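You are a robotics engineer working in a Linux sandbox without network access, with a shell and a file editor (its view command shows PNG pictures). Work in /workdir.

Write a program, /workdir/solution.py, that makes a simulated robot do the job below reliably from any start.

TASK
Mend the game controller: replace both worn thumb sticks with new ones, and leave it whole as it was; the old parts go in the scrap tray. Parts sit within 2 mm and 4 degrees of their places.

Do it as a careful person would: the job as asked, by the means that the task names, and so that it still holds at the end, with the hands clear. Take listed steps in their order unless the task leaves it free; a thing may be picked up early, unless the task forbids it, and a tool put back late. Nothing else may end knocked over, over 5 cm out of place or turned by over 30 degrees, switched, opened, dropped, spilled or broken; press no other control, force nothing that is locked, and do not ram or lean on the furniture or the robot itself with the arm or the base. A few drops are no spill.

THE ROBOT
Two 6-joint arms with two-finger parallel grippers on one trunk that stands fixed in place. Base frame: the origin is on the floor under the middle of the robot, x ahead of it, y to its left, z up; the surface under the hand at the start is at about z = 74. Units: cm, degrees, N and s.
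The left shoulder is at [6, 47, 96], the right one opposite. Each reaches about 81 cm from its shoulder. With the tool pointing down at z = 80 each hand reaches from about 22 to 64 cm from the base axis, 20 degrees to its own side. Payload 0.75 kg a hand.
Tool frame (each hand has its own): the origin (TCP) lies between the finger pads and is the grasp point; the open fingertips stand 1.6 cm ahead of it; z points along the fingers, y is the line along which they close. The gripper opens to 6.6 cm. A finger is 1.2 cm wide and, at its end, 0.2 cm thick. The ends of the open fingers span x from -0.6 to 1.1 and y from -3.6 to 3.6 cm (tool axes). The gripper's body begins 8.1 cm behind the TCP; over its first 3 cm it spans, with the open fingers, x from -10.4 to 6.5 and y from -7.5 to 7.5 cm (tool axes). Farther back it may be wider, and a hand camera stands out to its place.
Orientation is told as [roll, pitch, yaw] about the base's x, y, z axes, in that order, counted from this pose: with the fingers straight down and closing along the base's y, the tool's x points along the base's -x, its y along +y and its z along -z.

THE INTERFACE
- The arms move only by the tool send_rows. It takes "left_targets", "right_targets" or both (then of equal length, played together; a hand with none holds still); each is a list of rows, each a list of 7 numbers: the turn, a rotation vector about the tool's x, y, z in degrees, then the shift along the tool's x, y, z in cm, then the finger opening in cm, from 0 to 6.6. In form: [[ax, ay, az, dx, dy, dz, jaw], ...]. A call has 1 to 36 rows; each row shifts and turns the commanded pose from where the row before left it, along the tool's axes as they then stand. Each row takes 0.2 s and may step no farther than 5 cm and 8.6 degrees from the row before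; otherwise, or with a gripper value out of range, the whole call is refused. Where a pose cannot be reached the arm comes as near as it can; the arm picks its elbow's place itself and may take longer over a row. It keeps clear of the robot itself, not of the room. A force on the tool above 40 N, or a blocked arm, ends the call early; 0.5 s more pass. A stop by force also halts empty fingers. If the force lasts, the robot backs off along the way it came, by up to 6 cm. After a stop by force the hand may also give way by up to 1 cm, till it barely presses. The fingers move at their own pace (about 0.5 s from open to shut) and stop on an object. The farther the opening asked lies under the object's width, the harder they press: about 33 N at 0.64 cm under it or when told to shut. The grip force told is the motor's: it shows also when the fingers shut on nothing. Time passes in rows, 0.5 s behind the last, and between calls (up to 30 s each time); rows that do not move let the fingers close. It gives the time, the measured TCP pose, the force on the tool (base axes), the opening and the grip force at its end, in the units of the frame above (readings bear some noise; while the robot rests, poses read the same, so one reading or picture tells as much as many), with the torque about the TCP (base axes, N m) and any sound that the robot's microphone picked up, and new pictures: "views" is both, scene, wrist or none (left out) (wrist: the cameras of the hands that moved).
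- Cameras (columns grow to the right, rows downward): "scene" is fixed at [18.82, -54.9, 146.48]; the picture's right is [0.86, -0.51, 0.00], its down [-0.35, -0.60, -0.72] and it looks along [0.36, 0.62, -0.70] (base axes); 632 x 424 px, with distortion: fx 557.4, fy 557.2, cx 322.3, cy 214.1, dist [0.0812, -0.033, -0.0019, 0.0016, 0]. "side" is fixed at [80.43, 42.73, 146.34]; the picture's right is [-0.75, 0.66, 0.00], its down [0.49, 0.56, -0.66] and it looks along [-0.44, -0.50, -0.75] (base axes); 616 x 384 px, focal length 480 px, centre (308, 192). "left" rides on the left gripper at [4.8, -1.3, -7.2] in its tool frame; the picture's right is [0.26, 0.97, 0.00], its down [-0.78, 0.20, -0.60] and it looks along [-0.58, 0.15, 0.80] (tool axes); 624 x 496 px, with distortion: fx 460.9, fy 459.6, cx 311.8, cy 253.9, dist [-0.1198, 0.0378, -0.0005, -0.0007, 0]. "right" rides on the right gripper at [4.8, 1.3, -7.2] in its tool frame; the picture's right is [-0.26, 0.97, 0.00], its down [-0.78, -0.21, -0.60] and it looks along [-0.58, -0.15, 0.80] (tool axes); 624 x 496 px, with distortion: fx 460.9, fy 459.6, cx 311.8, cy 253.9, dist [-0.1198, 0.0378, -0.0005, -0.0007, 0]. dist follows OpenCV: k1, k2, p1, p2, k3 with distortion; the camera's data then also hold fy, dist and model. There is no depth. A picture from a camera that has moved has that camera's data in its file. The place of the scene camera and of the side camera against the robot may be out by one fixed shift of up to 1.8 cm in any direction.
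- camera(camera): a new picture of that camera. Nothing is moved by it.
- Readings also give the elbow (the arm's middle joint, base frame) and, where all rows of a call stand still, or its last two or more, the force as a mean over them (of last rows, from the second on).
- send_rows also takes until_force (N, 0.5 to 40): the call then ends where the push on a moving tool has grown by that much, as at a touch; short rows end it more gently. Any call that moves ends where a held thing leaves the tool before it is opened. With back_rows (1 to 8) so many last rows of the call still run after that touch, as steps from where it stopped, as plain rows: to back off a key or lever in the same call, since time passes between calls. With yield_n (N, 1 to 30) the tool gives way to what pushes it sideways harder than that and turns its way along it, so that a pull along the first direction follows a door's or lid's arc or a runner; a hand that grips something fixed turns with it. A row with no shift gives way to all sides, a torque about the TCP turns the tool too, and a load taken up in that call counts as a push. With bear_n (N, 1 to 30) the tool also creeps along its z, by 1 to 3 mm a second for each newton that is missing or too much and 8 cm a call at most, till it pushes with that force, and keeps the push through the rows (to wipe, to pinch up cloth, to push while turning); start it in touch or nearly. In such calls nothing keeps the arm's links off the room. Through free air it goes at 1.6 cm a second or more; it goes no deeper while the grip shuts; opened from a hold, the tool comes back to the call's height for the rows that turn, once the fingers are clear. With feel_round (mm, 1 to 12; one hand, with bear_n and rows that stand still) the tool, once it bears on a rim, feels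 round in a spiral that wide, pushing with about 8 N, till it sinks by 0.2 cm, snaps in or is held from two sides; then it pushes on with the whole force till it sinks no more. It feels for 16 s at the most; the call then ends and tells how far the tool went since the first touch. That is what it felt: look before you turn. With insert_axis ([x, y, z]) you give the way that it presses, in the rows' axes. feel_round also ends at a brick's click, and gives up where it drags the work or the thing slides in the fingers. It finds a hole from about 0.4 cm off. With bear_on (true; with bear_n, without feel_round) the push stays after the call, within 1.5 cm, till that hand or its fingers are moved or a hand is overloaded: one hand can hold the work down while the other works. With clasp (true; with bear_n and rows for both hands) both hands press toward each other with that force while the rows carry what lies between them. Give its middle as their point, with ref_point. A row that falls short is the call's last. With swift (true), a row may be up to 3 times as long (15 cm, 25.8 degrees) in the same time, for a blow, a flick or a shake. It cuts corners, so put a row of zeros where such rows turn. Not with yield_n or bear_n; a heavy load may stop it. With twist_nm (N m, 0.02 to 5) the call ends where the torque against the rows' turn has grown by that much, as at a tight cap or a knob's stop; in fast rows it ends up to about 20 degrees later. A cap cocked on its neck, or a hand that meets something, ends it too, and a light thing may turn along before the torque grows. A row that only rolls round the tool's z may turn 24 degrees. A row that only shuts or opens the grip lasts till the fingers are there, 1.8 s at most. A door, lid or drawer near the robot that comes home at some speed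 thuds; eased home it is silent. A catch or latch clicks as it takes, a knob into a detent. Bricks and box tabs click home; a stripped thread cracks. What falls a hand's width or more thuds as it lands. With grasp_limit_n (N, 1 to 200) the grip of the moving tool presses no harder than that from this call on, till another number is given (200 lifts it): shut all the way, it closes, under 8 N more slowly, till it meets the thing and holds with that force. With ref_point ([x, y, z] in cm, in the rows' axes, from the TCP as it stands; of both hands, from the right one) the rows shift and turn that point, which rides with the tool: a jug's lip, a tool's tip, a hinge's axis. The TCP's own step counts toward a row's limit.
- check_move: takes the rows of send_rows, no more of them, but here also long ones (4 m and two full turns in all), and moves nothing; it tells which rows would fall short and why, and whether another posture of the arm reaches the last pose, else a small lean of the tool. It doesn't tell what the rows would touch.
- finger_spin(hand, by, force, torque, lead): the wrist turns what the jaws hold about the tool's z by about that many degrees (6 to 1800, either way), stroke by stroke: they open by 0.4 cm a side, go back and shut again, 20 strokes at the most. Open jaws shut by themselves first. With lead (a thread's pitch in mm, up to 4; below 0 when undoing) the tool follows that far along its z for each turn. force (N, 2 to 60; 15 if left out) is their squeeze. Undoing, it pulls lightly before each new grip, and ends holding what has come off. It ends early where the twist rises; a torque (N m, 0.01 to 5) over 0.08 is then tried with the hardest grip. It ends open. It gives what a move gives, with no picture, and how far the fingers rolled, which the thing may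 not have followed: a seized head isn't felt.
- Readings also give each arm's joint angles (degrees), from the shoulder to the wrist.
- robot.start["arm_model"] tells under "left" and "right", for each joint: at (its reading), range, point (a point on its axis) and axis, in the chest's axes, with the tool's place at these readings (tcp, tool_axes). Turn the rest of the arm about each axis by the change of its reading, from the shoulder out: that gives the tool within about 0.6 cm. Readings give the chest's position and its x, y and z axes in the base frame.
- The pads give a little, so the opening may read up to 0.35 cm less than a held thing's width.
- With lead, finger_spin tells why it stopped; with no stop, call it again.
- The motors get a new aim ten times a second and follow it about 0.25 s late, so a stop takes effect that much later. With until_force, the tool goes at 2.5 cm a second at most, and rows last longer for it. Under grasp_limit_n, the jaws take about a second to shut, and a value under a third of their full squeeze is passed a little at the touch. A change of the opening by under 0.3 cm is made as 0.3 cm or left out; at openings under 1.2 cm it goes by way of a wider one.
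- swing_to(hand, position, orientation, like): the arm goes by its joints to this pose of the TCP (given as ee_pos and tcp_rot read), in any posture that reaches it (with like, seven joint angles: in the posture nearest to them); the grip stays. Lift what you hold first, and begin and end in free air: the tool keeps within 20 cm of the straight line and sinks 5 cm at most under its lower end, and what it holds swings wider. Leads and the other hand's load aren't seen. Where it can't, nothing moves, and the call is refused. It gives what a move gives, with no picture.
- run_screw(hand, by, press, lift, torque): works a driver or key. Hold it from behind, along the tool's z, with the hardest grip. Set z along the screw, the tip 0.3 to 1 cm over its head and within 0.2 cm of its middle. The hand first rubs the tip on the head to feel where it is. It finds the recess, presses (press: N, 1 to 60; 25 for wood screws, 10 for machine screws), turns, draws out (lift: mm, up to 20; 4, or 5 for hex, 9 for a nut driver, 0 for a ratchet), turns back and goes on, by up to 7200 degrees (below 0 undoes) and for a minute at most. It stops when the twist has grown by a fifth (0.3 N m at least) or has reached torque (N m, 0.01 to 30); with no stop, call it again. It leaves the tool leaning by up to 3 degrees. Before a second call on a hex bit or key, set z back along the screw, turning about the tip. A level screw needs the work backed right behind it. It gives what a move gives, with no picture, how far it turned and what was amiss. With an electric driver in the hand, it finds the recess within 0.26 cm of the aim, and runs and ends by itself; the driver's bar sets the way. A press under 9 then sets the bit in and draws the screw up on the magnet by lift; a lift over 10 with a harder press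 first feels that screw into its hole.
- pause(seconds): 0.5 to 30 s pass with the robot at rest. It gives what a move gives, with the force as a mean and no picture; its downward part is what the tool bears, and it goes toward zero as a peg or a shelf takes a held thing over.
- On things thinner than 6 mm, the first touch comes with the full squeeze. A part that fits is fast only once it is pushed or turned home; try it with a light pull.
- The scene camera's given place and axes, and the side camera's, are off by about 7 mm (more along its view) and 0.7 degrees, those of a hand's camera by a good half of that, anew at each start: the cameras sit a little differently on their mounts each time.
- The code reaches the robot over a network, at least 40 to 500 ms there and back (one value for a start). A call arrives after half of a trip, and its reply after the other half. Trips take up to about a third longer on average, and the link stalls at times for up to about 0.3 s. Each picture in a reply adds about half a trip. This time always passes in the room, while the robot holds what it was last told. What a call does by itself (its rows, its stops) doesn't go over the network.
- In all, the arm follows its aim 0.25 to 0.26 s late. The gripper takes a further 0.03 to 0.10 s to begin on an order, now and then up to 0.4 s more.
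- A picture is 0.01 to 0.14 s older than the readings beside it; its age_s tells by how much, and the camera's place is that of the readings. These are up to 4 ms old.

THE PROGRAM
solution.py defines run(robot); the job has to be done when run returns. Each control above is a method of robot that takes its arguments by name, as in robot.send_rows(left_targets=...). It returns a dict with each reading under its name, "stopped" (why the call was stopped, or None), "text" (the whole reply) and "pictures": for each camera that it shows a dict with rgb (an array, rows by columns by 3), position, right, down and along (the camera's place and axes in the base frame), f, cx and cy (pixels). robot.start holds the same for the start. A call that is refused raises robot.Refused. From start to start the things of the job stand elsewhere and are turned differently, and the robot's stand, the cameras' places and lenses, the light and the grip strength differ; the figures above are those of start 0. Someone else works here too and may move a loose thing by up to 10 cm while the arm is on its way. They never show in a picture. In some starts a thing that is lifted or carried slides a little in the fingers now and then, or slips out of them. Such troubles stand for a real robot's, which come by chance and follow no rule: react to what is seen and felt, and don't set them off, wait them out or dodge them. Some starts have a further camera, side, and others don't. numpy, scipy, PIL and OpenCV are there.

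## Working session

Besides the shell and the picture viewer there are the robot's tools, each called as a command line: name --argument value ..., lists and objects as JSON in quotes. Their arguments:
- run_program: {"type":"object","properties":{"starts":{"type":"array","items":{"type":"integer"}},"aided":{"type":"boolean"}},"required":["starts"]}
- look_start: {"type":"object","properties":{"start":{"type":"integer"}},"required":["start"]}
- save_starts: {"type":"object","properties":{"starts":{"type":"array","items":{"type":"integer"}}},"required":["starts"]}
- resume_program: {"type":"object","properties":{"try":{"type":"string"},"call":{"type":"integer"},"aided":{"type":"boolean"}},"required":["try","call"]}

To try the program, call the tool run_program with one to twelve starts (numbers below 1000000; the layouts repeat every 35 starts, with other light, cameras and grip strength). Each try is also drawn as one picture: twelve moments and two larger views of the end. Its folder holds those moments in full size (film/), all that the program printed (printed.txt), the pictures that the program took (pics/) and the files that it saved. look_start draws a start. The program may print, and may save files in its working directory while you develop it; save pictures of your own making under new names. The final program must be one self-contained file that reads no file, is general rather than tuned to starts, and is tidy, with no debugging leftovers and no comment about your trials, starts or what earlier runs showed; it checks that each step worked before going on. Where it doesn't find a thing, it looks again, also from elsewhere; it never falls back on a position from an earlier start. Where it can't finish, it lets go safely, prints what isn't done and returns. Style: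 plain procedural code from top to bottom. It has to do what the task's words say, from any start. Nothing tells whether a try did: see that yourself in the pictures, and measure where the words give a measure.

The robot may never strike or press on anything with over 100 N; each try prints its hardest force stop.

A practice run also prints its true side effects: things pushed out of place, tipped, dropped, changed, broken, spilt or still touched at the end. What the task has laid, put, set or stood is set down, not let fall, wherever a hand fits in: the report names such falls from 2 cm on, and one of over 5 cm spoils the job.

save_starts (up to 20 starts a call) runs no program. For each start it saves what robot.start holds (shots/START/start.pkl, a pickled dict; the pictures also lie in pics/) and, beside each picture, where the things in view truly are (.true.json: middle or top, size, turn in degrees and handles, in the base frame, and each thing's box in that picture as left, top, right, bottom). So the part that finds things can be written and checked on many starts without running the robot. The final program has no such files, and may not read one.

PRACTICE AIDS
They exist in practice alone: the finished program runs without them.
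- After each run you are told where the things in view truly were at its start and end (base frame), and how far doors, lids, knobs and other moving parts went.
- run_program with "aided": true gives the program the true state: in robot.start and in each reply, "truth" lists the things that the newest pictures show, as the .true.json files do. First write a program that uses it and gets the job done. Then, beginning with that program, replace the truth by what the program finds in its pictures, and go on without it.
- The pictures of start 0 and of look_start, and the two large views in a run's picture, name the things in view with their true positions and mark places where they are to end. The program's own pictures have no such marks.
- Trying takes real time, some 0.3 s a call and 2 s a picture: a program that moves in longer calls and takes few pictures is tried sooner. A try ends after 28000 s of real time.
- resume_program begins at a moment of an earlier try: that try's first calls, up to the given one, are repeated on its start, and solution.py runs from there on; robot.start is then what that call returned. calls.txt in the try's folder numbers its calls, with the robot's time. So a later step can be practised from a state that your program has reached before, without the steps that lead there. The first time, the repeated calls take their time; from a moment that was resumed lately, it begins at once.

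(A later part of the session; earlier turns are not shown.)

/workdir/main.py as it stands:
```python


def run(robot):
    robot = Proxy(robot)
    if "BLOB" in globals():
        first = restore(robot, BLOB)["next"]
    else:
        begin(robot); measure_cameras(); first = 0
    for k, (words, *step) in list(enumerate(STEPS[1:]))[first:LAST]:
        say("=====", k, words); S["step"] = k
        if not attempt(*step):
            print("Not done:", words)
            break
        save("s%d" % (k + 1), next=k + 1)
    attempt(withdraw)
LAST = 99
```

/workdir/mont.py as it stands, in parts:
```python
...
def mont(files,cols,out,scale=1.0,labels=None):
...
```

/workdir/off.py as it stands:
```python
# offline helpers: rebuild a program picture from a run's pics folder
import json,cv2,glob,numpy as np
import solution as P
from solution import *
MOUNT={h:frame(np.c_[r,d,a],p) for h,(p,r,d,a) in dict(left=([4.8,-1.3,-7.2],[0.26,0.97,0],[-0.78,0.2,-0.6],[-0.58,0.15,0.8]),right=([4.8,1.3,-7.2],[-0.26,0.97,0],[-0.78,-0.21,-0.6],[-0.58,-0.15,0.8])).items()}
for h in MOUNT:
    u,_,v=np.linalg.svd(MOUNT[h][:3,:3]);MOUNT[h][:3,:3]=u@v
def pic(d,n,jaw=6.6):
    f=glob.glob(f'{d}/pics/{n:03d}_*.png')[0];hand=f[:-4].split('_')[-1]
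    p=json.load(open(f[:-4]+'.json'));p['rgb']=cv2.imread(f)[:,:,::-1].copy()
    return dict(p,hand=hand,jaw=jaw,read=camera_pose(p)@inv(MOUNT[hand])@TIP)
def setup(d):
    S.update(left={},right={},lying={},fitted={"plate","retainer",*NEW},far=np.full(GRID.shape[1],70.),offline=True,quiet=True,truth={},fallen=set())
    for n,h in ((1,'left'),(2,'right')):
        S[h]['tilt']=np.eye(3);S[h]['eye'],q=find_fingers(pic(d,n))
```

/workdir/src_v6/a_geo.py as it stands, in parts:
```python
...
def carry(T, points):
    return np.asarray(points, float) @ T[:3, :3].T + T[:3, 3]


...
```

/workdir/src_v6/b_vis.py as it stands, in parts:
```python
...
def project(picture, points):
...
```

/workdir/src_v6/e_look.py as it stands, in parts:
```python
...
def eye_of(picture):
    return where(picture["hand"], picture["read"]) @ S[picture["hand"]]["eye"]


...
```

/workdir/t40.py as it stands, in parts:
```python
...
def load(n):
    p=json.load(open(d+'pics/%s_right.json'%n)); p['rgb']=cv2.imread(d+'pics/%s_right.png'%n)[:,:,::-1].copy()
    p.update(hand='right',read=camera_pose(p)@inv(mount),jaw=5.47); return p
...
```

View /workdir/v/end.png

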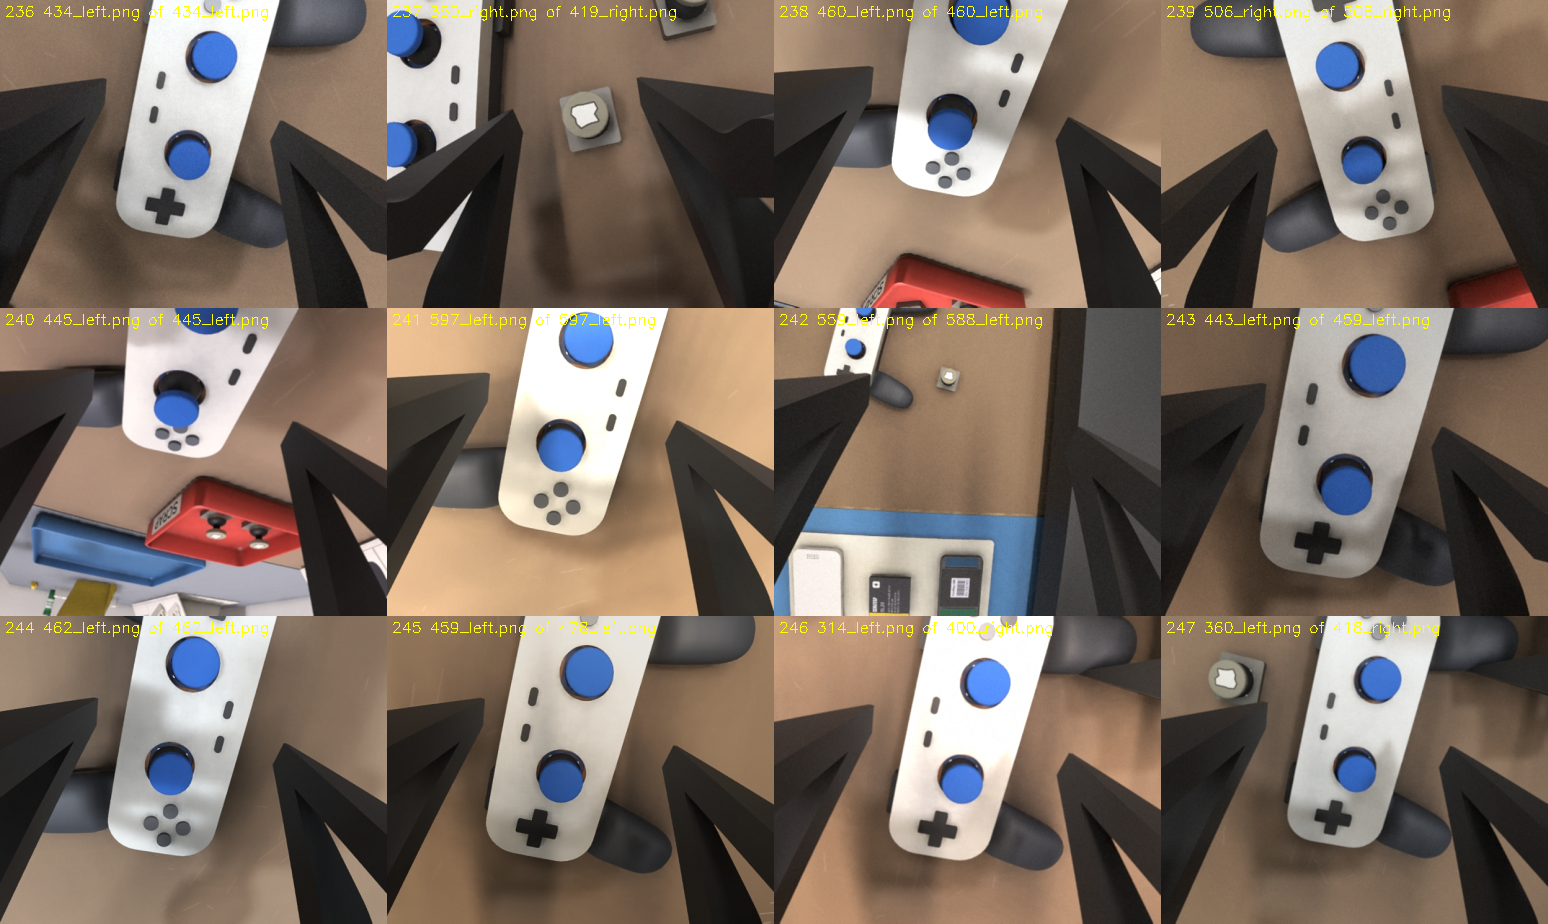

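```bash
cd /workdir && ./mk.sh main.py && cp solution.py dev_sol.py && cp final_v2.py solution.py && sed -i 's/import solution as P/import dev_sol as P/; s/from solution import/from dev_sol import/' off.py && cat mk.sh fin.sh mont.py && python3 - <<'E'
import pickle,glob
for f in sorted(glob.glob('runs/0[34]*/fall*.pkl')):
    d=pickle.load(open(f,'rb'))
    tr=d[-1] or []
    print(f,len(d),d[0].get('hand'), d[2][:3] if len(d)==5 else '', [(t['name'][:12],t.get('centre'),t.get('tilt'),t['yaw']) for t in tr if 'stick' in t['name'] and (t.get('tilt') or 0)>20])
E
```

```text
#!/bin/bash
# mk.sh main.py [state.pkl] : dev build
cd /workdir
cat src/[a-y]_*.py src/z_dev.py $1 > solution.py
if [ -n "$2" ]; then python3 - "$2" >> solution.py <<'P'
import sys,pickle,base64
s,k=pickle.load(open(sys.argv[1],'rb'));s.pop('log',None)
print('BLOB=%r'%base64.b64encode(pickle.dumps((s,k))))
P
fi
python3 -c "import solution"
#!/bin/bash
# clean build
cd /workdir
cat src/[a-y]_*.py | grep -v '#DEV' > solution.py
python3 -c "import solution" && python3 -m pyflakes solution.py 2>/dev/null; wc -l solution.py
import sys,cv2,numpy as np
def mont(files,cols,out,scale=1.0,labels=None):
    ims=[cv2.imread(f) if isinstance(f,str) else f for f in files]
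    if scale!=1: ims=[cv2.resize(i,None,fx=scale,fy=scale,interpolation=cv2.INTER_AREA if scale<1 else cv2.INTER_CUBIC) for i in ims]
    h=max(i.shape[0] for i in ims);w=max(i.shape[1] for i in ims)
    rows=(len(ims)+cols-1)//cols
    M=np.zeros((rows*h,cols*w,3),np.uint8)
    for k,i in enumerate(ims):
        y,x=(k//cols)*h,(k%cols)*w
        M[y:y+i.shape[0],x:x+i.shape[1]]=i
        lab=labels[k] if labels else (files[k].split('/')[-1] if isinstance(files[k],str) else '')
        cv2.putText(M,str(lab),(x+4,y+16),0,0.5,(0,255,255),1)
    cv2.imwrite(out,M)
if __name__=='__main__':
    mont(sys.argv[4:],int(sys.argv[2]),sys.argv[1],float(sys.argv[3]))
runs/036_start124/fall_0_1.pkl 3 left  []
runs/036_start124/fall_0_2.pkl 3 left  []
runs/036_start124/fall_10_1.pkl 3 left  [('new thumb st', [40.9, 17.3, 75.3], 180, -28.0), ('new thumb st', [53.9, 24.0, 75.1], 100, -38.0)]
runs/036_start124/fall_10_2.pkl 3 left  [('new thumb st', [40.9, 17.3, 75.3], 180, -28.0), ('new thumb st', [53.9, 24.0, 75.1], 100, -38.0)]
runs/036_start124/fall_11_1.pkl 3 left  [('new thumb st', [40.9, 17.3, 75.3], 180, -28.0), ('new thumb st', [53.9, 24.0, 75.1], 100, -38.0)]
runs/036_start124/fall_11_2.pkl 3 left  [('new thumb st', [40.9, 17.3, 75.3], 180, -28.0), ('new thumb st', [53.9, 24.0, 75.1], 100, -38.0)]
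runs/036_start124/fall_12_1.pkl 3 left  [('new thumb st', [40.9, 17.3, 75.3], 180, -28.0), ('new thumb st', [53.9, 24.0, 75.1], 100, -38.0)]
runs/036_start124/fall_12_2.pkl 3 left  [('new thumb st', [40.9, 17.3, 75.3], 180, -28.0), ('new thumb st', [53.9, 24.0, 75.1], 100, -38.0)]
runs/036_start124/fall_13_1.pkl 3 left  [('new thumb st', [40.9, 17.3, 75.3], 180, -28.0), ('new thumb st', [53.9, 24.0, 75.1], 100, -38.0)]
runs/036_start124/fall_13_2.pkl 3 left  [('new thumb st', [40.9, 17.3, 75.3], 180, -28.0), ('new thumb st', [53.9, 24.0, 75.1], 100, -38.0)]
runs/036_start124/fall_1_1.pkl 3 left  []
runs/036_start124/fall_1_2.pkl 3 left  []
runs/036_start124/fall_2_1.pkl 3 left  []
runs/036_start124/fall_2_2.pkl 3 left  [('new thumb st', [41.2, 17.5, 75.3], 180, -26.0)]
runs/036_start124/fall_3_1.pkl 3 left  [('new thumb st', [41.2, 17.5, 75.3], 180, -26.0)]
runs/036_start124/fall_3_2.pkl 3 left  [('new thumb st', [41.2, 17.4, 75.3], 180, -24.0)]
runs/036_start124/fall_4_1.pkl 3 left  [('new thumb st', [41.2, 17.4, 75.3], 180, -24.0)]
runs/036_start124/fall_4_2.pkl 3 left  [('new thumb st', [41.2, 17.4, 75.3], 180, -23.0)]
runs/036_start124/fall_5_1.pkl 3 left  [('new thumb st', [41.2, 17.4, 75.3], 180, -23.0)]
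runs/036_start124/fall_5_2.pkl 3 left  [('new thumb st', [41.2, 17.3, 75.3], 180, -24.0)]
runs/036_start124/fall_6_1.pkl 3 left  [('new thumb st', [41.2, 17.3, 75.3], 180, -24.0)]
runs/036_start124/fall_6_2.pkl 3 left  [('new thumb st', [41.2, 17.3, 75.3], 180, -23.0)]
runs/036_start124/fall_7_1.pkl 3 left  [('new thumb st', [41.2, 17.3, 75.3], 180, -23.0)]
runs/036_start124/fall_7_2.pkl 3 left  [('new thumb st', [41.1, 17.3, 75.3], 180, -24.0)]
runs/036_start124/fall_8_1.pkl 3 left  [('new thumb st', [41.1, 17.3, 75.3], 180, -24.0)]
runs/036_start124/fall_8_2.pkl 3 left  [('new thumb st', [40.9, 17.3, 75.3], 180, -28.0), ('new thumb st', [53.9, 24.0, 75.1], 100, -38.0)]
runs/036_start124/fall_9_1.pkl 3 left  [('new thumb st', [40.9, 17.3, 75.3], 180, -28.0), ('new thumb st', [53.9, 24.0, 75.1], 100, -38.0)]
runs/036_start124/fall_9_2.pkl 3 left  [('new thumb st', [40.9, 17.3, 75.3], 180, -28.0), ('new thumb st', [53.9, 24.0, 75.1], 100, -38.0)]
runs/037_start127/fallen01.pkl 5 left ('new', np.float64(56.97667165510103), np.float64(22.569741102350733)) []
runs/037_start127/fallen02.pkl 5 left ('retainer', np.float64(43.87981557091148), np.float64(16.943933072434923)) [('stick retain', [44.1, 12.1, 76.5], 55, -118.0)]
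runs/037_start127/fallen03.pkl 5 left ('retainer', np.float64(44.25000676253402), np.float64(11.987759145213092)) [('stick retain', [44.1, 12.1, 76.5], 55, -118.0)]
runs/037_start127/fallen04.pkl 5 left ('retainer', np.float64(44.33262670083441), np.float64(12.049657034847566)) [('stick retain', [44.1, 12.1, 76.5], 55, -118.0)]
runs/037_start127/fallen05.pkl 5 left ('retainer', np.float64(44.33333759767867), np.float64(12.015764235714599)) [('stick retain', [44.1, 12.1, 76.5], 55, -118.0)]
runs/037_start127/fallen06.pkl 5 left ('retainer', np.float64(44.338336115274856), np.float64(12.059498548164239)) [('stick retain', [44.1, 12.1, 76.5], 55, -118.0)]
runs/037_start127/fallen07.pkl 5 left ('retainer', np.float64(44.08274477267356), np.float64(11.878316983443689)) [('stick retain', [44.1, 12.1, 76.5], 55, -118.0)]
runs/037_start127/fallen08.pkl 5 left ('retainer', np.float64(44.11325968979254), np.float64(11.867022972207387)) [('stick retain', [44.1, 12.1, 76.5], 55, -118.0)]
runs/037_start128/fallen01.pkl 5 left ('new', np.float64(43.03703593709983), np.float64(2.324702129797651)) []
runs/037_start128/fallen02.pkl 5 left ('new', np.float64(31.662998754723034), np.float64(11.159008667780517)) []
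runs/037_start128/fallen03.pkl 5 left ('new', np.float64(41.24901497848408), np.float64(1.9403324759526874)) []
runs/037_start128/fallen04.pkl 5 left ('new', np.float64(44.21810034700756), np.float64(9.367876889746206)) []
runs/037_start128/fallen05.pkl 5 left ('retainer', np.float64(48.60340808445294), np.float64(5.986768129997201)) []
runs/037_start129/fallen01.pkl 5 left ('plate', np.float64(41.47876477211261), np.float64(17.895498993021615)) []
runs/037_start129/fallen02.pkl 5 left ('plate', np.float64(50.20109415942793), np.float64(20.350965263638482)) []
runs/037_start129/fallen03.pkl 5 left ('worn', np.float64(49.54441460975208), np.float64(5.609804634860016)) [('worn thumb s', [49.3, 4.8, 75.1], 100, -106.0)]
runs/037_start129/fallen04.pkl 5 left ('worn', np.float64(50.58359449719317), np.float64(5.066319772819632)) [('new thumb st', [49.2, 8.5, 75.1], 103, 123.0), ('worn thumb s', [49.8, 3.9, 75.1], 100, -103.0)]
runs/037_start129/fallen05.pkl 5 left ('worn', np.float64(48.57609423036626), np.float64(9.966701849180525)) [('new thumb st', [48.8, 11.3, 75.1], 103, 74.0), ('worn thumb s', [49.8, 3.9, 75.1], 100, -103.0)]
runs/037_start129/fallen06.pkl 5 left ('worn', np.float64(48.63966660037372), np.float64(9.93283370373532)) [('new thumb st', [48.8, 11.3, 75.1], 103, 75.0), ('worn thumb s', [49.8, 3.9, 75.1], 100, -103.0)]
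runs/037_start129/fallen07.pkl 5 left ('worn', np.float64(48.60217050891217), np.float64(10.136364620013847)) [('new thumb st', [49.0, 11.7, 75.1], 103, 76.0), ('worn thumb s', [49.8, 3.9, 75.1], 100, -103.0)]
runs/037_start129/fallen08.pkl 5 left ('worn', np.float64(48.415719961120615), np.float64(10.165560594085813)) [('new thumb st', [48.7, 11.7, 75.1], 103, 75.0), ('worn thumb s', [49.8, 3.9, 75.1], 100, -103.0)]
runs/037_start129/fallen09.pkl 5 left ('worn', np.float64(48.42667469719965), np.float64(10.062522526383752)) [('new thumb st', [48.6, 11.6, 75.1], 103, 75.0), ('worn thumb s', [49.8, 3.9, 75.1], 100, -103.0)]
runs/037_start129/fallen10.pkl 5 left ('worn', np.float64(48.219102445888694), np.float64(9.984113662110394)) [('new thumb st', [48.4, 11.5, 75.1], 103, 75.0), ('worn thumb s', [49.8, 3.9, 75.1], 100, -103.0)]
runs/037_start129/fallen11.pkl 5 left ('worn', np.float64(48.30124117232782), np.float64(9.979393403605627)) [('new thumb st', [48.5, 11.5, 75.1], 103, 75.0), ('worn thumb s', [49.8, 3.9, 75.1], 100, -103.0)]
runs/037_start129/fallen12.pkl 5 left ('worn', np.float64(48.57018114067487), np.float64(9.846150309035062)) [('new thumb st', [48.7, 11.2, 75.1], 103, 75.0), ('worn thumb s', [49.8, 3.9, 75.1], 100, -103.0)]
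runs/037_start129/fallen13.pkl 5 left ('worn', np.float64(48.417803185346706), np.float64(9.852712706068573)) [('new thumb st', [48.7, 11.4, 75.1], 103, 74.0), ('worn thumb s', [49.8, 3.9, 75.1], 100, -103.0)]
runs/037_start129/fallen14.pkl 5 left ('worn', np.float64(48.419472201661804), np.float64(10.038654210168135)) [('new thumb st', [48.7, 11.5, 75.1], 103, 74.0), ('worn thumb s', [49.8, 3.9, 75.1], 100, -103.0)]
runs/037_start129/fallen15.pkl 5 left ('worn', np.float64(48.499931738202825), np.float64(10.077149071646302)) [('new thumb st', [48.8, 11.6, 75.1], 103, 75.0), ('worn thumb s', [49.8, 3.9, 75.1], 100, -103.0)]
runs/037_start129/fallen16.pkl 5 left ('worn', np.float64(48.562143241439195), np.float64(9.967282499561676)) [('new thumb st', [48.8, 11.5, 75.1], 103, 76.0), ('worn thumb s', [49.8, 3.9, 75.1], 100, -103.0)]
runs/037_start129/fallen17.pkl 5 left ('worn', np.float64(48.456977982530944), np.float64(10.183784375562395)) [('new thumb st', [48.7, 11.7, 75.1], 103, 76.0), ('worn thumb s', [49.8, 3.9, 75.1], 100, -103.0)]
runs/037_start129/fallen18.pkl 5 left ('worn', np.float64(48.66408644947273), np.float64(9.908870578363938)) [('new thumb st', [48.9, 11.4, 75.1], 103, 77.0), ('worn thumb s', [49.8, 3.9, 75.1], 100, -103.0)]
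runs/037_start129/fallen19.pkl 5 left ('worn', np.float64(48.39204576824338), np.float64(10.167305073939646)) [('new thumb st', [48.7, 11.6, 75.1], 103, 75.0), ('worn thumb s', [49.8, 3.9, 75.1], 100, -103.0)]
runs/037_start129/fallen20.pkl 5 left ('worn', np.float64(48.47566521549855), np.float64(10.038939580803078)) [('new thumb st', [48.7, 11.5, 75.1], 103, 75.0), ('worn thumb s', [49.8, 3.9, 75.1], 100, -103.0)]
runs/037_start129/fallen21.pkl 5 left ('worn', np.float64(48.57726290554485), np.float64(9.985658184855037)) [('new thumb st', [48.8, 11.5, 75.1], 103, 75.0), ('worn thumb s', [49.8, 3.9, 75.1], 100, -103.0)]
runs/037_start129/fallen22.pkl 5 left ('worn', np.float64(48.49987789186846), np.float64(9.86474058421612)) [('new thumb st', [48.7, 11.4, 75.1], 103, 75.0), ('worn thumb s', [49.8, 3.9, 75.1], 100, -103.0)]
runs/037_start129/fallen23.pkl 5 left ('worn', np.float64(48.524123680517796), np.float64(10.005676987650382)) [('new thumb st', [48.8, 11.5, 75.1], 103, 74.0), ('worn thumb s', [49.8, 3.9, 75.1], 100, -103.0)]
runs/037_start129/fallen24.pkl 5 left ('worn', np.float64(48.410892862355674), np.float64(10.071889611558122)) [('new thumb st', [48.7, 11.6, 75.1], 103, 75.0), ('worn thumb s', [49.8, 3.9, 75.1], 100, -103.0)]
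runs/037_start129/fallen25.pkl 5 left ('worn', np.float64(48.479928203487866), np.float64(9.93912501134936)) [('new thumb st', [48.7, 11.5, 75.1], 103, 75.0), ('worn thumb s', [49.8, 3.9, 75.1], 100, -103.0)]
runs/037_start129/fallen26.pkl 5 left ('worn', np.float64(48.77394782017695), np.float64(9.776026625695616)) [('new thumb st', [49.0, 11.2, 75.1], 103, 76.0), ('worn thumb s', [49.8, 3.9, 75.1], 100, -103.0)]
runs/037_start129/fallen27.pkl 5 left ('worn', np.float64(48.409475741306835), np.float64(9.781105522501388)) [('new thumb st', [48.7, 11.3, 75.1], 103, 76.0), ('worn thumb s', [49.8, 3.9, 75.1], 100, -103.0)]
runs/037_start129/fallen28.pkl 5 left ('worn', np.float64(48.50686922129371), np.float64(10.105555934762117)) [('new thumb st', [48.7, 11.6, 75.1], 103, 76.0), ('worn thumb s', [49.8, 3.9, 75.1], 100, -103.0)]
runs/037_start129/fallen29.pkl 5 left ('worn', np.float64(48.72398149120912), np.float64(9.808819366072896)) [('new thumb st', [49.0, 11.3, 75.1], 103, 75.0), ('worn thumb s', [49.8, 3.9, 75.1], 100, -103.0)]
runs/037_start129/fallen30.pkl 5 left ('worn', np.float64(48.70194744244063), np.float64(9.711801660254478)) [('new thumb st', [49.0, 11.2, 75.1], 103, 75.0), ('worn thumb s', [49.8, 3.9, 75.1], 100, -103.0)]
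runs/037_start129/fallen31.pkl 5 left ('worn', np.float64(48.72084731678244), np.float64(10.071311442639729)) [('new thumb st', [49.0, 11.5, 75.1], 103, 75.0), ('worn thumb s', [49.8, 3.9, 75.1], 100, -103.0)]
runs/037_start129/fallen32.pkl 5 left ('worn', np.float64(48.28909353866944), np.float64(10.046746435035724)) [('new thumb st', [48.5, 11.6, 75.1], 103, 75.0), ('worn thumb s', [49.8, 3.9, 75.1], 100, -103.0)]
runs/037_start129/fallen33.pkl 5 left ('worn', np.float64(48.5888037755326), np.float64(9.79337695535801)) [('new thumb st', [48.9, 11.3, 75.1], 103, 75.0), ('worn thumb s', [49.8, 3.9, 75.1], 100, -103.0)]
runs/037_start129/fallen34.pkl 5 left ('worn', np.float64(48.47777734686061), np.float64(9.986531790752181)) [('new thumb st', [49.0, 11.8, 75.1], 103, 74.0), ('worn thumb s', [49.8, 3.9, 75.1], 100, -103.0)]
runs/037_start129/fallen35.pkl 5 left ('worn', np.float64(48.49196795174641), np.float64(9.866018712604177)) [('new thumb st', [48.8, 11.4, 75.1], 103, 76.0), ('worn thumb s', [49.8, 3.9, 75.1], 100, -103.0)]
runs/037_start129/fallen36.pkl 5 left ('worn', np.float64(48.51229152928902), np.float64(9.908793859271158)) [('new thumb st', [48.8, 11.4, 75.1], 103, 74.0), ('worn thumb s', [49.8, 3.9, 75.1], 100, -103.0)]
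runs/037_start129/fallen37.pkl 5 left ('worn', np.float64(48.356854027904774), np.float64(10.11240753969827)) [('new thumb st', [48.6, 11.7, 75.1], 103, 75.0), ('worn thumb s', [49.8, 3.9, 75.1], 100, -103.0)]
runs/037_start129/fallen38.pkl 5 left ('worn', np.float64(48.62785087886642), np.float64(10.00997970445691)) [('new thumb st', [48.9, 11.5, 75.1], 103, 75.0), ('worn thumb s', [49.8, 3.9, 75.1], 100, -103.0)]
runs/037_start129/fallen39.pkl 5 left ('worn', np.float64(48.98244886300775), np.float64(9.820433677156455)) [('new thumb st', [49.2, 11.4, 75.1], 103, 76.0), ('worn thumb s', [49.8, 3.9, 75.1], 100, -103.0)]
runs/037_start129/fallen40.pkl 5 left ('worn', np.float64(50.080687795469096), np.float64(10.128925361828998)) [('worn thumb s', [49.8, 3.9, 75.1], 100, -103.0)]
runs/037_start129/fallen41.pkl 5 left ('worn', np.float64(34.28796470143073), np.float64(16.15546012770366)) [('worn thumb s', [49.8, 3.9, 75.1], 100, -103.0)]
runs/037_start129/fallen42.pkl 5 left ('worn', np.float64(30.559549407324788), np.float64(14.809611849805181)) [('worn thumb s', [49.8, 3.9, 75.1], 100, -103.0)]
runs/037_start129/fallen43.pkl 5 left ('board', np.float64(39.89832798322461), np.float64(12.288434208774314)) [('worn thumb s', [49.8, 3.9, 75.1], 100, -103.0)]
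runs/037_start129/fallen44.pkl 5 left ('board', np.float64(36.14820986631353), np.float64(12.041702490629223)) [('worn thumb s', [49.8, 3.9, 75.1], 100, -103.0)]
runs/037_start129/fallen45.pkl 5 left ('new', np.float64(57.593033116250126), np.float64(26.284495074038198)) [('new thumb st', [57.6, 25.5, 75.1], 103, 74.0), ('worn thumb s', [49.8, 3.9, 75.1], 100, -103.0)]
runs/037_start129/fallen46.pkl 5 left ('new', np.float64(59.25483309733316), np.float64(26.26400497087728)) [('worn thumb s', [49.8, 3.9, 75.1], 100, -103.0)]
runs/037_start129/fallen47.pkl 5 left ('plate', np.float64(45.463565401001645), np.float64(13.001705816213928)) [('worn thumb s', [49.8, 3.9, 75.1], 100, -103.0)]
runs/037_start129/fallen48.pkl 5 left ('plate', np.float64(48.554342768138696), np.float64(21.84013151457223)) [('worn thumb s', [49.8, 3.9, 75.1], 100, -103.0)]
runs/048_start131/fallen01.pkl 5 left ('plate', np.float64(43.647275432309016), np.float64(23.454882362487833)) []
runs/048_start131/fallen02.pkl 5 left ('plate', np.float64(45.478133895415226), np.float64(26.515847456510983)) []
runs/048_start131/fallen03.pkl 5 left ('board', np.float64(40.99130590402072), np.float64(13.289390981420908)) []
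runs/048_start131/fallen04.pkl 5 left ('board', np.float64(40.63651198639347), np.float64(13.146748230738995)) []
runs/048_start131/fallen05.pkl 5 left ('board', np.float64(40.63523438594629), np.float64(13.140744312612563)) []
runs/048_start131/fallen06.pkl 5 left ('board', np.float64(40.61890138524434), np.float64(13.168972747658113)) []
runs/048_start131/fallen07.pkl 5 left ('board', np.float64(40.611475795147946), np.float64(13.102945209947674)) []
runs/048_start131/fallen08.pkl 5 left ('board', np.float64(40.63472552859654), np.float64(13.139173346436317)) []
runs/049_start137/fallen01.pkl 5 left ('plate', np.float64(41.1638041839601), np.float64(2.4730199863731896)) []
```

```bash
cd /workdir && cat > t53.py <<'E'
from off import *
from mont import mont
import pickle
def crop(p,eye,X,z=4,r=45):
    c=project(p,carry(inv(eye),[X]))[0]
    im=cv2.getRectSubPix(p['rgb'][:,:,::-1].copy(),(2*r+1,2*r+1),(float(c[0]),float(c[1])))
    return cv2.resize(cv2.convertScaleAbs(im,alpha=140/np.median(im)),(364,364),interpolation=cv2.INTER_CUBIC)
if __name__=='__main__':
    ims=[]
    d='runs/059_start242';setup(d)
    for n in (393,395,398,466):
        p=pic(d,n);ims.append(crop(p,eye_of(p),(36.2,-16.9,75.1)))
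    for f,X,r in (('037_start129/fallen03',(49.3,4.8,75.1),45),('037_start129/fallen04',(49.8,3.9,75.1),45),('037_start129/fallen04',(49.2,8.5,75.1),45),('037_start129/fallen45',(57.6,25.5,75.1),45),('036_start124/fall_10_1',(53.9,24,75.1),70),('036_start124/fall_9_2',(53.9,24,75.1),70),('036_start124/fall_3_1',(41.2,17.5,75.3),70),('036_start124/fall_3_2',(41.2,17.5,75.3),70)):
        p,eye,*_=pickle.load(open(f'runs/{f}.pkl','rb'));ims.append(crop(p,eye,X,r=r))
    mont(ims,4,'v/a.png')
E
python3 t53.py; grep -n "SHIFT\|TROUBLE\|FALLEN\|GRASPED" runs/037_start129/log.txt | sed -n 10,50p | cut -c1-220
```

```text
283:   FALLEN plate 1.00 (50.11 20.47 74.35 | -1.4 1.8 yaw 174.6)
318:   GRASPED retainer 3.59 (-0.04 0.07 0.34 | 0.1 -19.9 yaw -180.0)
381:   GRASPED worn 1 1.7 (-0.03 0.05 0.94 | 0.0 -19.9 yaw -179.9)
396:TROUBLE the worn 1 slipped out of the fingers
424:   FALLEN worn 1.00 (46.99 0.15 74.03 | -1.1 2.6 yaw 76.4)
428:SHIFT worn 1 left (0.00 0.00 1.10 | -0.0 35.0 yaw 0.0) (46.99 0.15 74.03 | -1.1 2.6 yaw 76.4) -> (50.00 5.50 74.40 | -0.0 0.0 yaw 76.4) 0.3877550434200241
442:   GRASPED worn 1 1.67 (0.02 -0.14 0.99 | 0.2 34.9 yaw -0.1)
463:   FALLEN worn 0.92 (49.58 7.35 75.84 | -74.4 -59.1 yaw 130.9)
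467:SHIFT worn 1 left (0.35 0.00 0.22 | -0.0 -85.0 yaw 180.0) (49.58 7.35 75.84 | -74.4 -59.1 yaw 130.9) -> (48.50 10.00 75.84 | -93.5 16.5 yaw 80.0) 0.8743957049396935
488:   GRASPED worn 1 2.27 (0.51 0.01 0.21 | 0.3 -84.9 yaw -179.7)
511:   FALLEN worn 0.93 (48.34 9.77 75.57 | -101.8 25.3 yaw 76.2)
515:SHIFT worn 1 left (0.35 0.00 0.28 | -0.0 -94.9 yaw 0.0) (48.34 9.77 75.57 | -101.8 25.3 yaw 76.2) -> (48.50 10.00 75.57 | -103.3 18.2 yaw 80.0) 0.21189027057466325
527:   GRASPED worn 1 2.3 (0.64 0.20 0.39 | 0.6 -95.0 yaw 0.3)
549:   FALLEN worn 0.86 (48.39 9.73 75.85 | -102.2 20.8 yaw 79.0)
553:SHIFT worn 1 left (0.35 0.00 0.28 | -0.0 -94.3 yaw 0.0) (48.39 9.73 75.85 | -102.2 20.8 yaw 79.0) -> (48.50 10.00 75.85 | -102.7 18.1 yaw 80.0) 0.3628180020252716
565:   GRASPED worn 1 2.3 (0.36 0.10 0.41 | 0.4 -94.4 yaw 0.2)
587:   FALLEN worn 0.88 (48.53 10.16 75.65 | -102.7 20.5 yaw 79.4)
591:SHIFT worn 1 left (0.35 0.00 0.28 | -0.0 -94.7 yaw 0.0) (48.53 10.16 75.65 | -102.7 20.5 yaw 79.4) -> (48.50 10.00 75.65 | -103.1 18.2 yaw 80.0) 0.2780148747935437
603:   GRASPED worn 1 2.32 (0.52 0.21 0.36 | 0.5 -95.0 yaw 0.3)
625:   FALLEN worn 0.85 (48.29 10.17 75.46 | -103.7 13.0 yaw 83.2)
629:SHIFT worn 1 left (0.35 0.00 0.28 | -0.0 -94.5 yaw 0.0) (48.29 10.17 75.46 | -103.7 13.0 yaw 83.2) -> (48.50 10.00 75.46 | -102.9 18.1 yaw 80.0) -0.4729310694833275
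641:   GRASPED worn 1 2.27 (0.32 0.04 0.25 | 0.1 -94.6 yaw -0.4)
661:TROUBLE the worn 1 does not come to lie upright
684:   FALLEN worn 0.80 (48.20 10.11 75.77 | -102.3 21.0 yaw 79.0)
688:SHIFT worn 1 left (0.35 0.00 0.28 | -0.0 -94.4 yaw 0.0) (48.20 10.11 75.77 | -102.3 21.0 yaw 79.0) -> (48.50 10.00 75.77 | -102.8 18.1 yaw 80.0) 0.10990119187152181
700:   GRASPED worn 1 2.27 (0.31 -0.09 0.25 | -0.5 -94.1 yaw -0.5)
721:   FALLEN worn 0.84 (48.00 9.99 75.64 | -102.7 20.0 yaw 79.7)
725:SHIFT worn 1 left (0.35 0.00 0.28 | -0.0 -94.6 yaw 0.0) (48.00 9.99 75.64 | -102.7 20.0 yaw 79.7) -> (48.50 10.00 75.64 | -103.0 18.2 yaw 80.0) -0.3759819885253084
737:   GRASPED worn 1 2.27 (0.24 -0.06 0.21 | -0.0 -94.6 yaw -0.1)
758:   FALLEN worn 0.89 (48.03 9.99 75.78 | -102.8 18.0 yaw 81.4)
762:SHIFT worn 1 left (0.35 0.00 0.28 | -0.0 -94.3 yaw 0.0) (48.03 9.99 75.78 | -102.8 18.0 yaw 81.4) -> (48.50 10.00 75.78 | -102.7 18.1 yaw 80.0) 0.027329555112072246
774:   GRASPED worn 1 2.3 (0.34 0.11 0.20 | -0.2 -94.4 yaw -0.3)
796:   FALLEN worn 0.90 (48.37 9.75 75.82 | -103.4 14.9 yaw 82.1)
800:SHIFT worn 1 left (0.35 0.00 0.28 | -0.0 -94.4 yaw 0.0) (48.37 9.75 75.82 | -103.4 14.9 yaw 82.1) -> (48.50 10.00 75.82 | -102.9 18.1 yaw 80.0) 0.2439067886122933
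812:   GRASPED worn 1 2.3 (0.35 0.08 0.21 | 0.1 -94.5 yaw -0.4)
834:   FALLEN worn 0.84 (48.31 9.85 75.77 | -101.8 22.4 yaw 77.8)
838:SHIFT worn 1 left (0.35 0.00 0.28 | -0.0 -94.3 yaw 0.0) (48.31 9.85 75.77 | -101.8 22.4 yaw 77.8) -> (48.50 10.00 75.77 | -102.7 18.1 yaw 80.0) 0.22822820903320584
850:   GRASPED worn 1 2.3 (0.45 0.18 0.32 | 0.4 -94.4 yaw -0.0)
872:   FALLEN worn 0.86 (48.23 10.03 75.50 | -99.9 28.7 yaw 74.5)
876:SHIFT worn 1 left (0.35 0.00 0.27 | -0.0 -93.9 yaw 0.0) (48.23 10.03 75.50 | -99.9 28.7 yaw 74.5) -> (48.50 10.00 75.50 | -102.3 18.0 yaw 80.0) 0.09935879350953958
888:   GRASPED worn 1 2.32 (0.39 0.04 0.28 | -0.0 -93.9 yaw -0.2)
```

View /workdir/v/a.png

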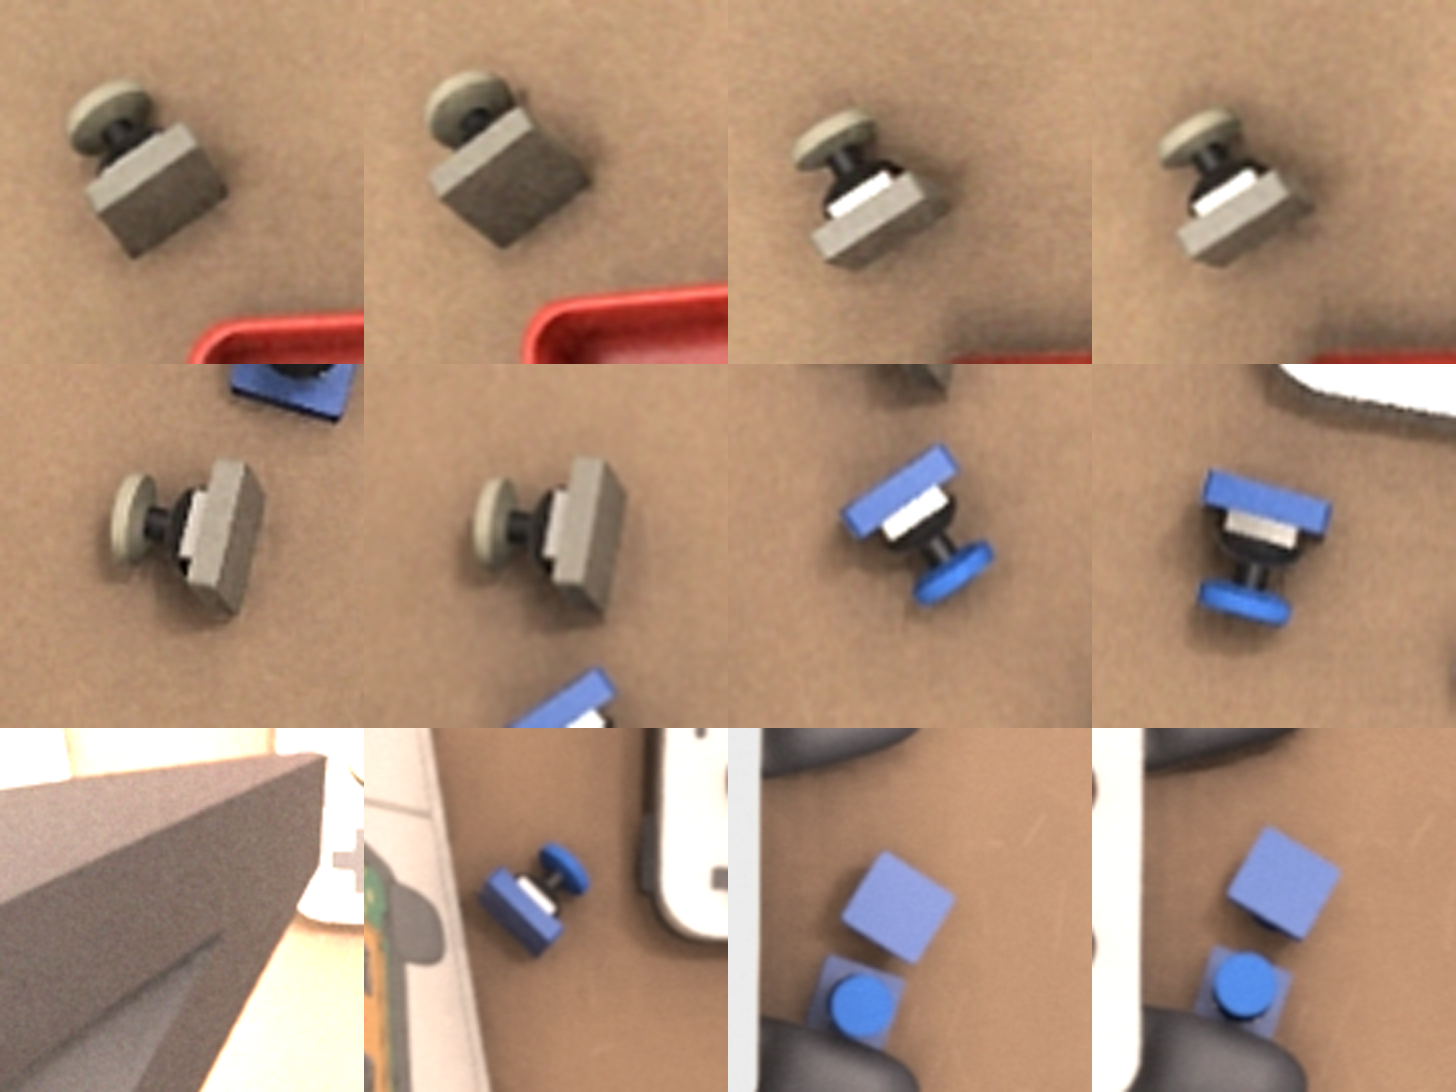

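```bash
cd /workdir && cat > dev.sh <<'E'
#!/bin/bash
cd /workdir; cat src/[a-y]_*.py src/z_dev.py main.py > dev_sol.py; python3 -c "import dev_sol"
E
chmod +x dev.sh && cat sub.py && ls runs/037_start129/pics | wc -l && ls runs/036_start124/pics | wc -l && python3 - <<'E'
from t53 import *
# close pictures of a toppled stick, to measure its shape
d='runs/037_start129';setup(d)
import os
fs=sorted(glob.glob(d+'/pics/*.json'))
ims=[];labs=[]
for f in fs:
    n=int(os.path.basename(f)[:3].strip('_')) if os.path.basename(f)[3]=='_' else None
    if n is None or n<150 or n>260: continue
    p=pic(d,n);e=eye_of(p)
    if norm(e[:3,3]-(49,10,75))<20 and len(ims)<12: ims.append(p['rgb'][:,:,::-1]);labs.append(n)
mont(ims,4,'v/a.png',0.62,labs)
E
```

```text
def sub(f,a,b,n=1):
    f='src/'+[x for x in __import__('os').listdir('src') if x.startswith(f)][0] if len(f)==1 else f
    s=open(f).read(); assert s.count(a)==n,(f,s.count(a),a); open(f,'w').write(s.replace(a,b))
812
284
```

View /workdir/v/a.png

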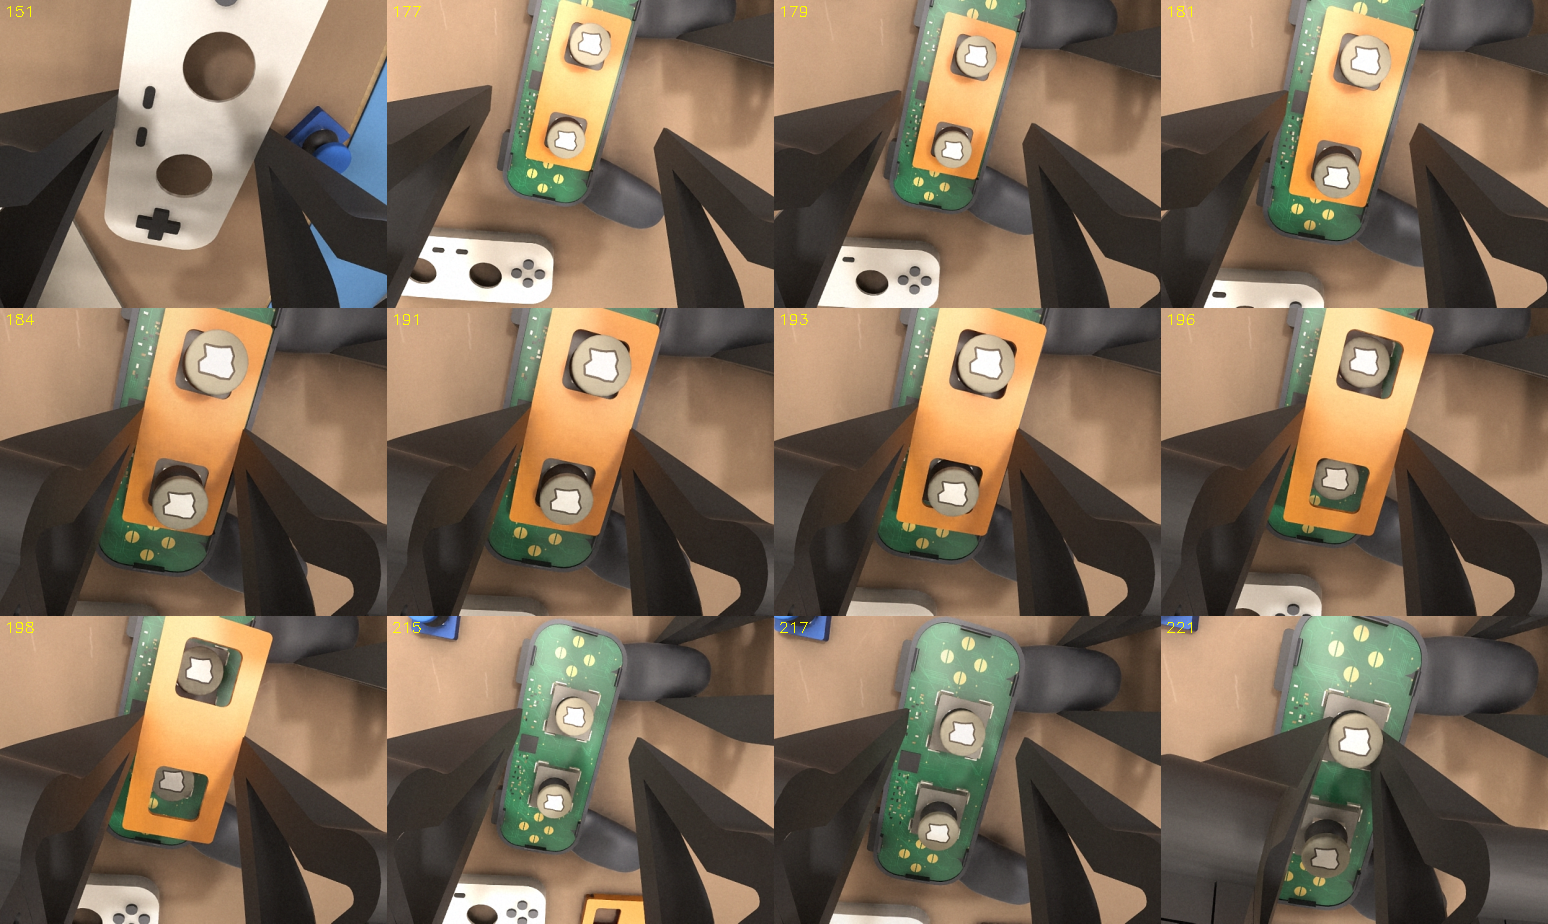

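```bash
cd /workdir && python3 - <<'E'
from t53 import *
d='runs/037_start129';setup(d)
import os
fs=sorted(glob.glob(d+'/pics/*.json'))
ims=[];labs=[]
for f in fs:
    n=int(os.path.basename(f)[:3].strip('_')) if os.path.basename(f)[3]=='_' else None
    if n is None or n<262 or n>400: continue
    p=pic(d,n);e=eye_of(p)
    if norm(e[:3,3]-(49,10,75))<20 and len(ims)<12: ims.append(p['rgb'][:,:,::-1]);labs.append(n)
mont(ims,4,'v/a.png',0.62,labs)
E
```

```text
(no output)
```

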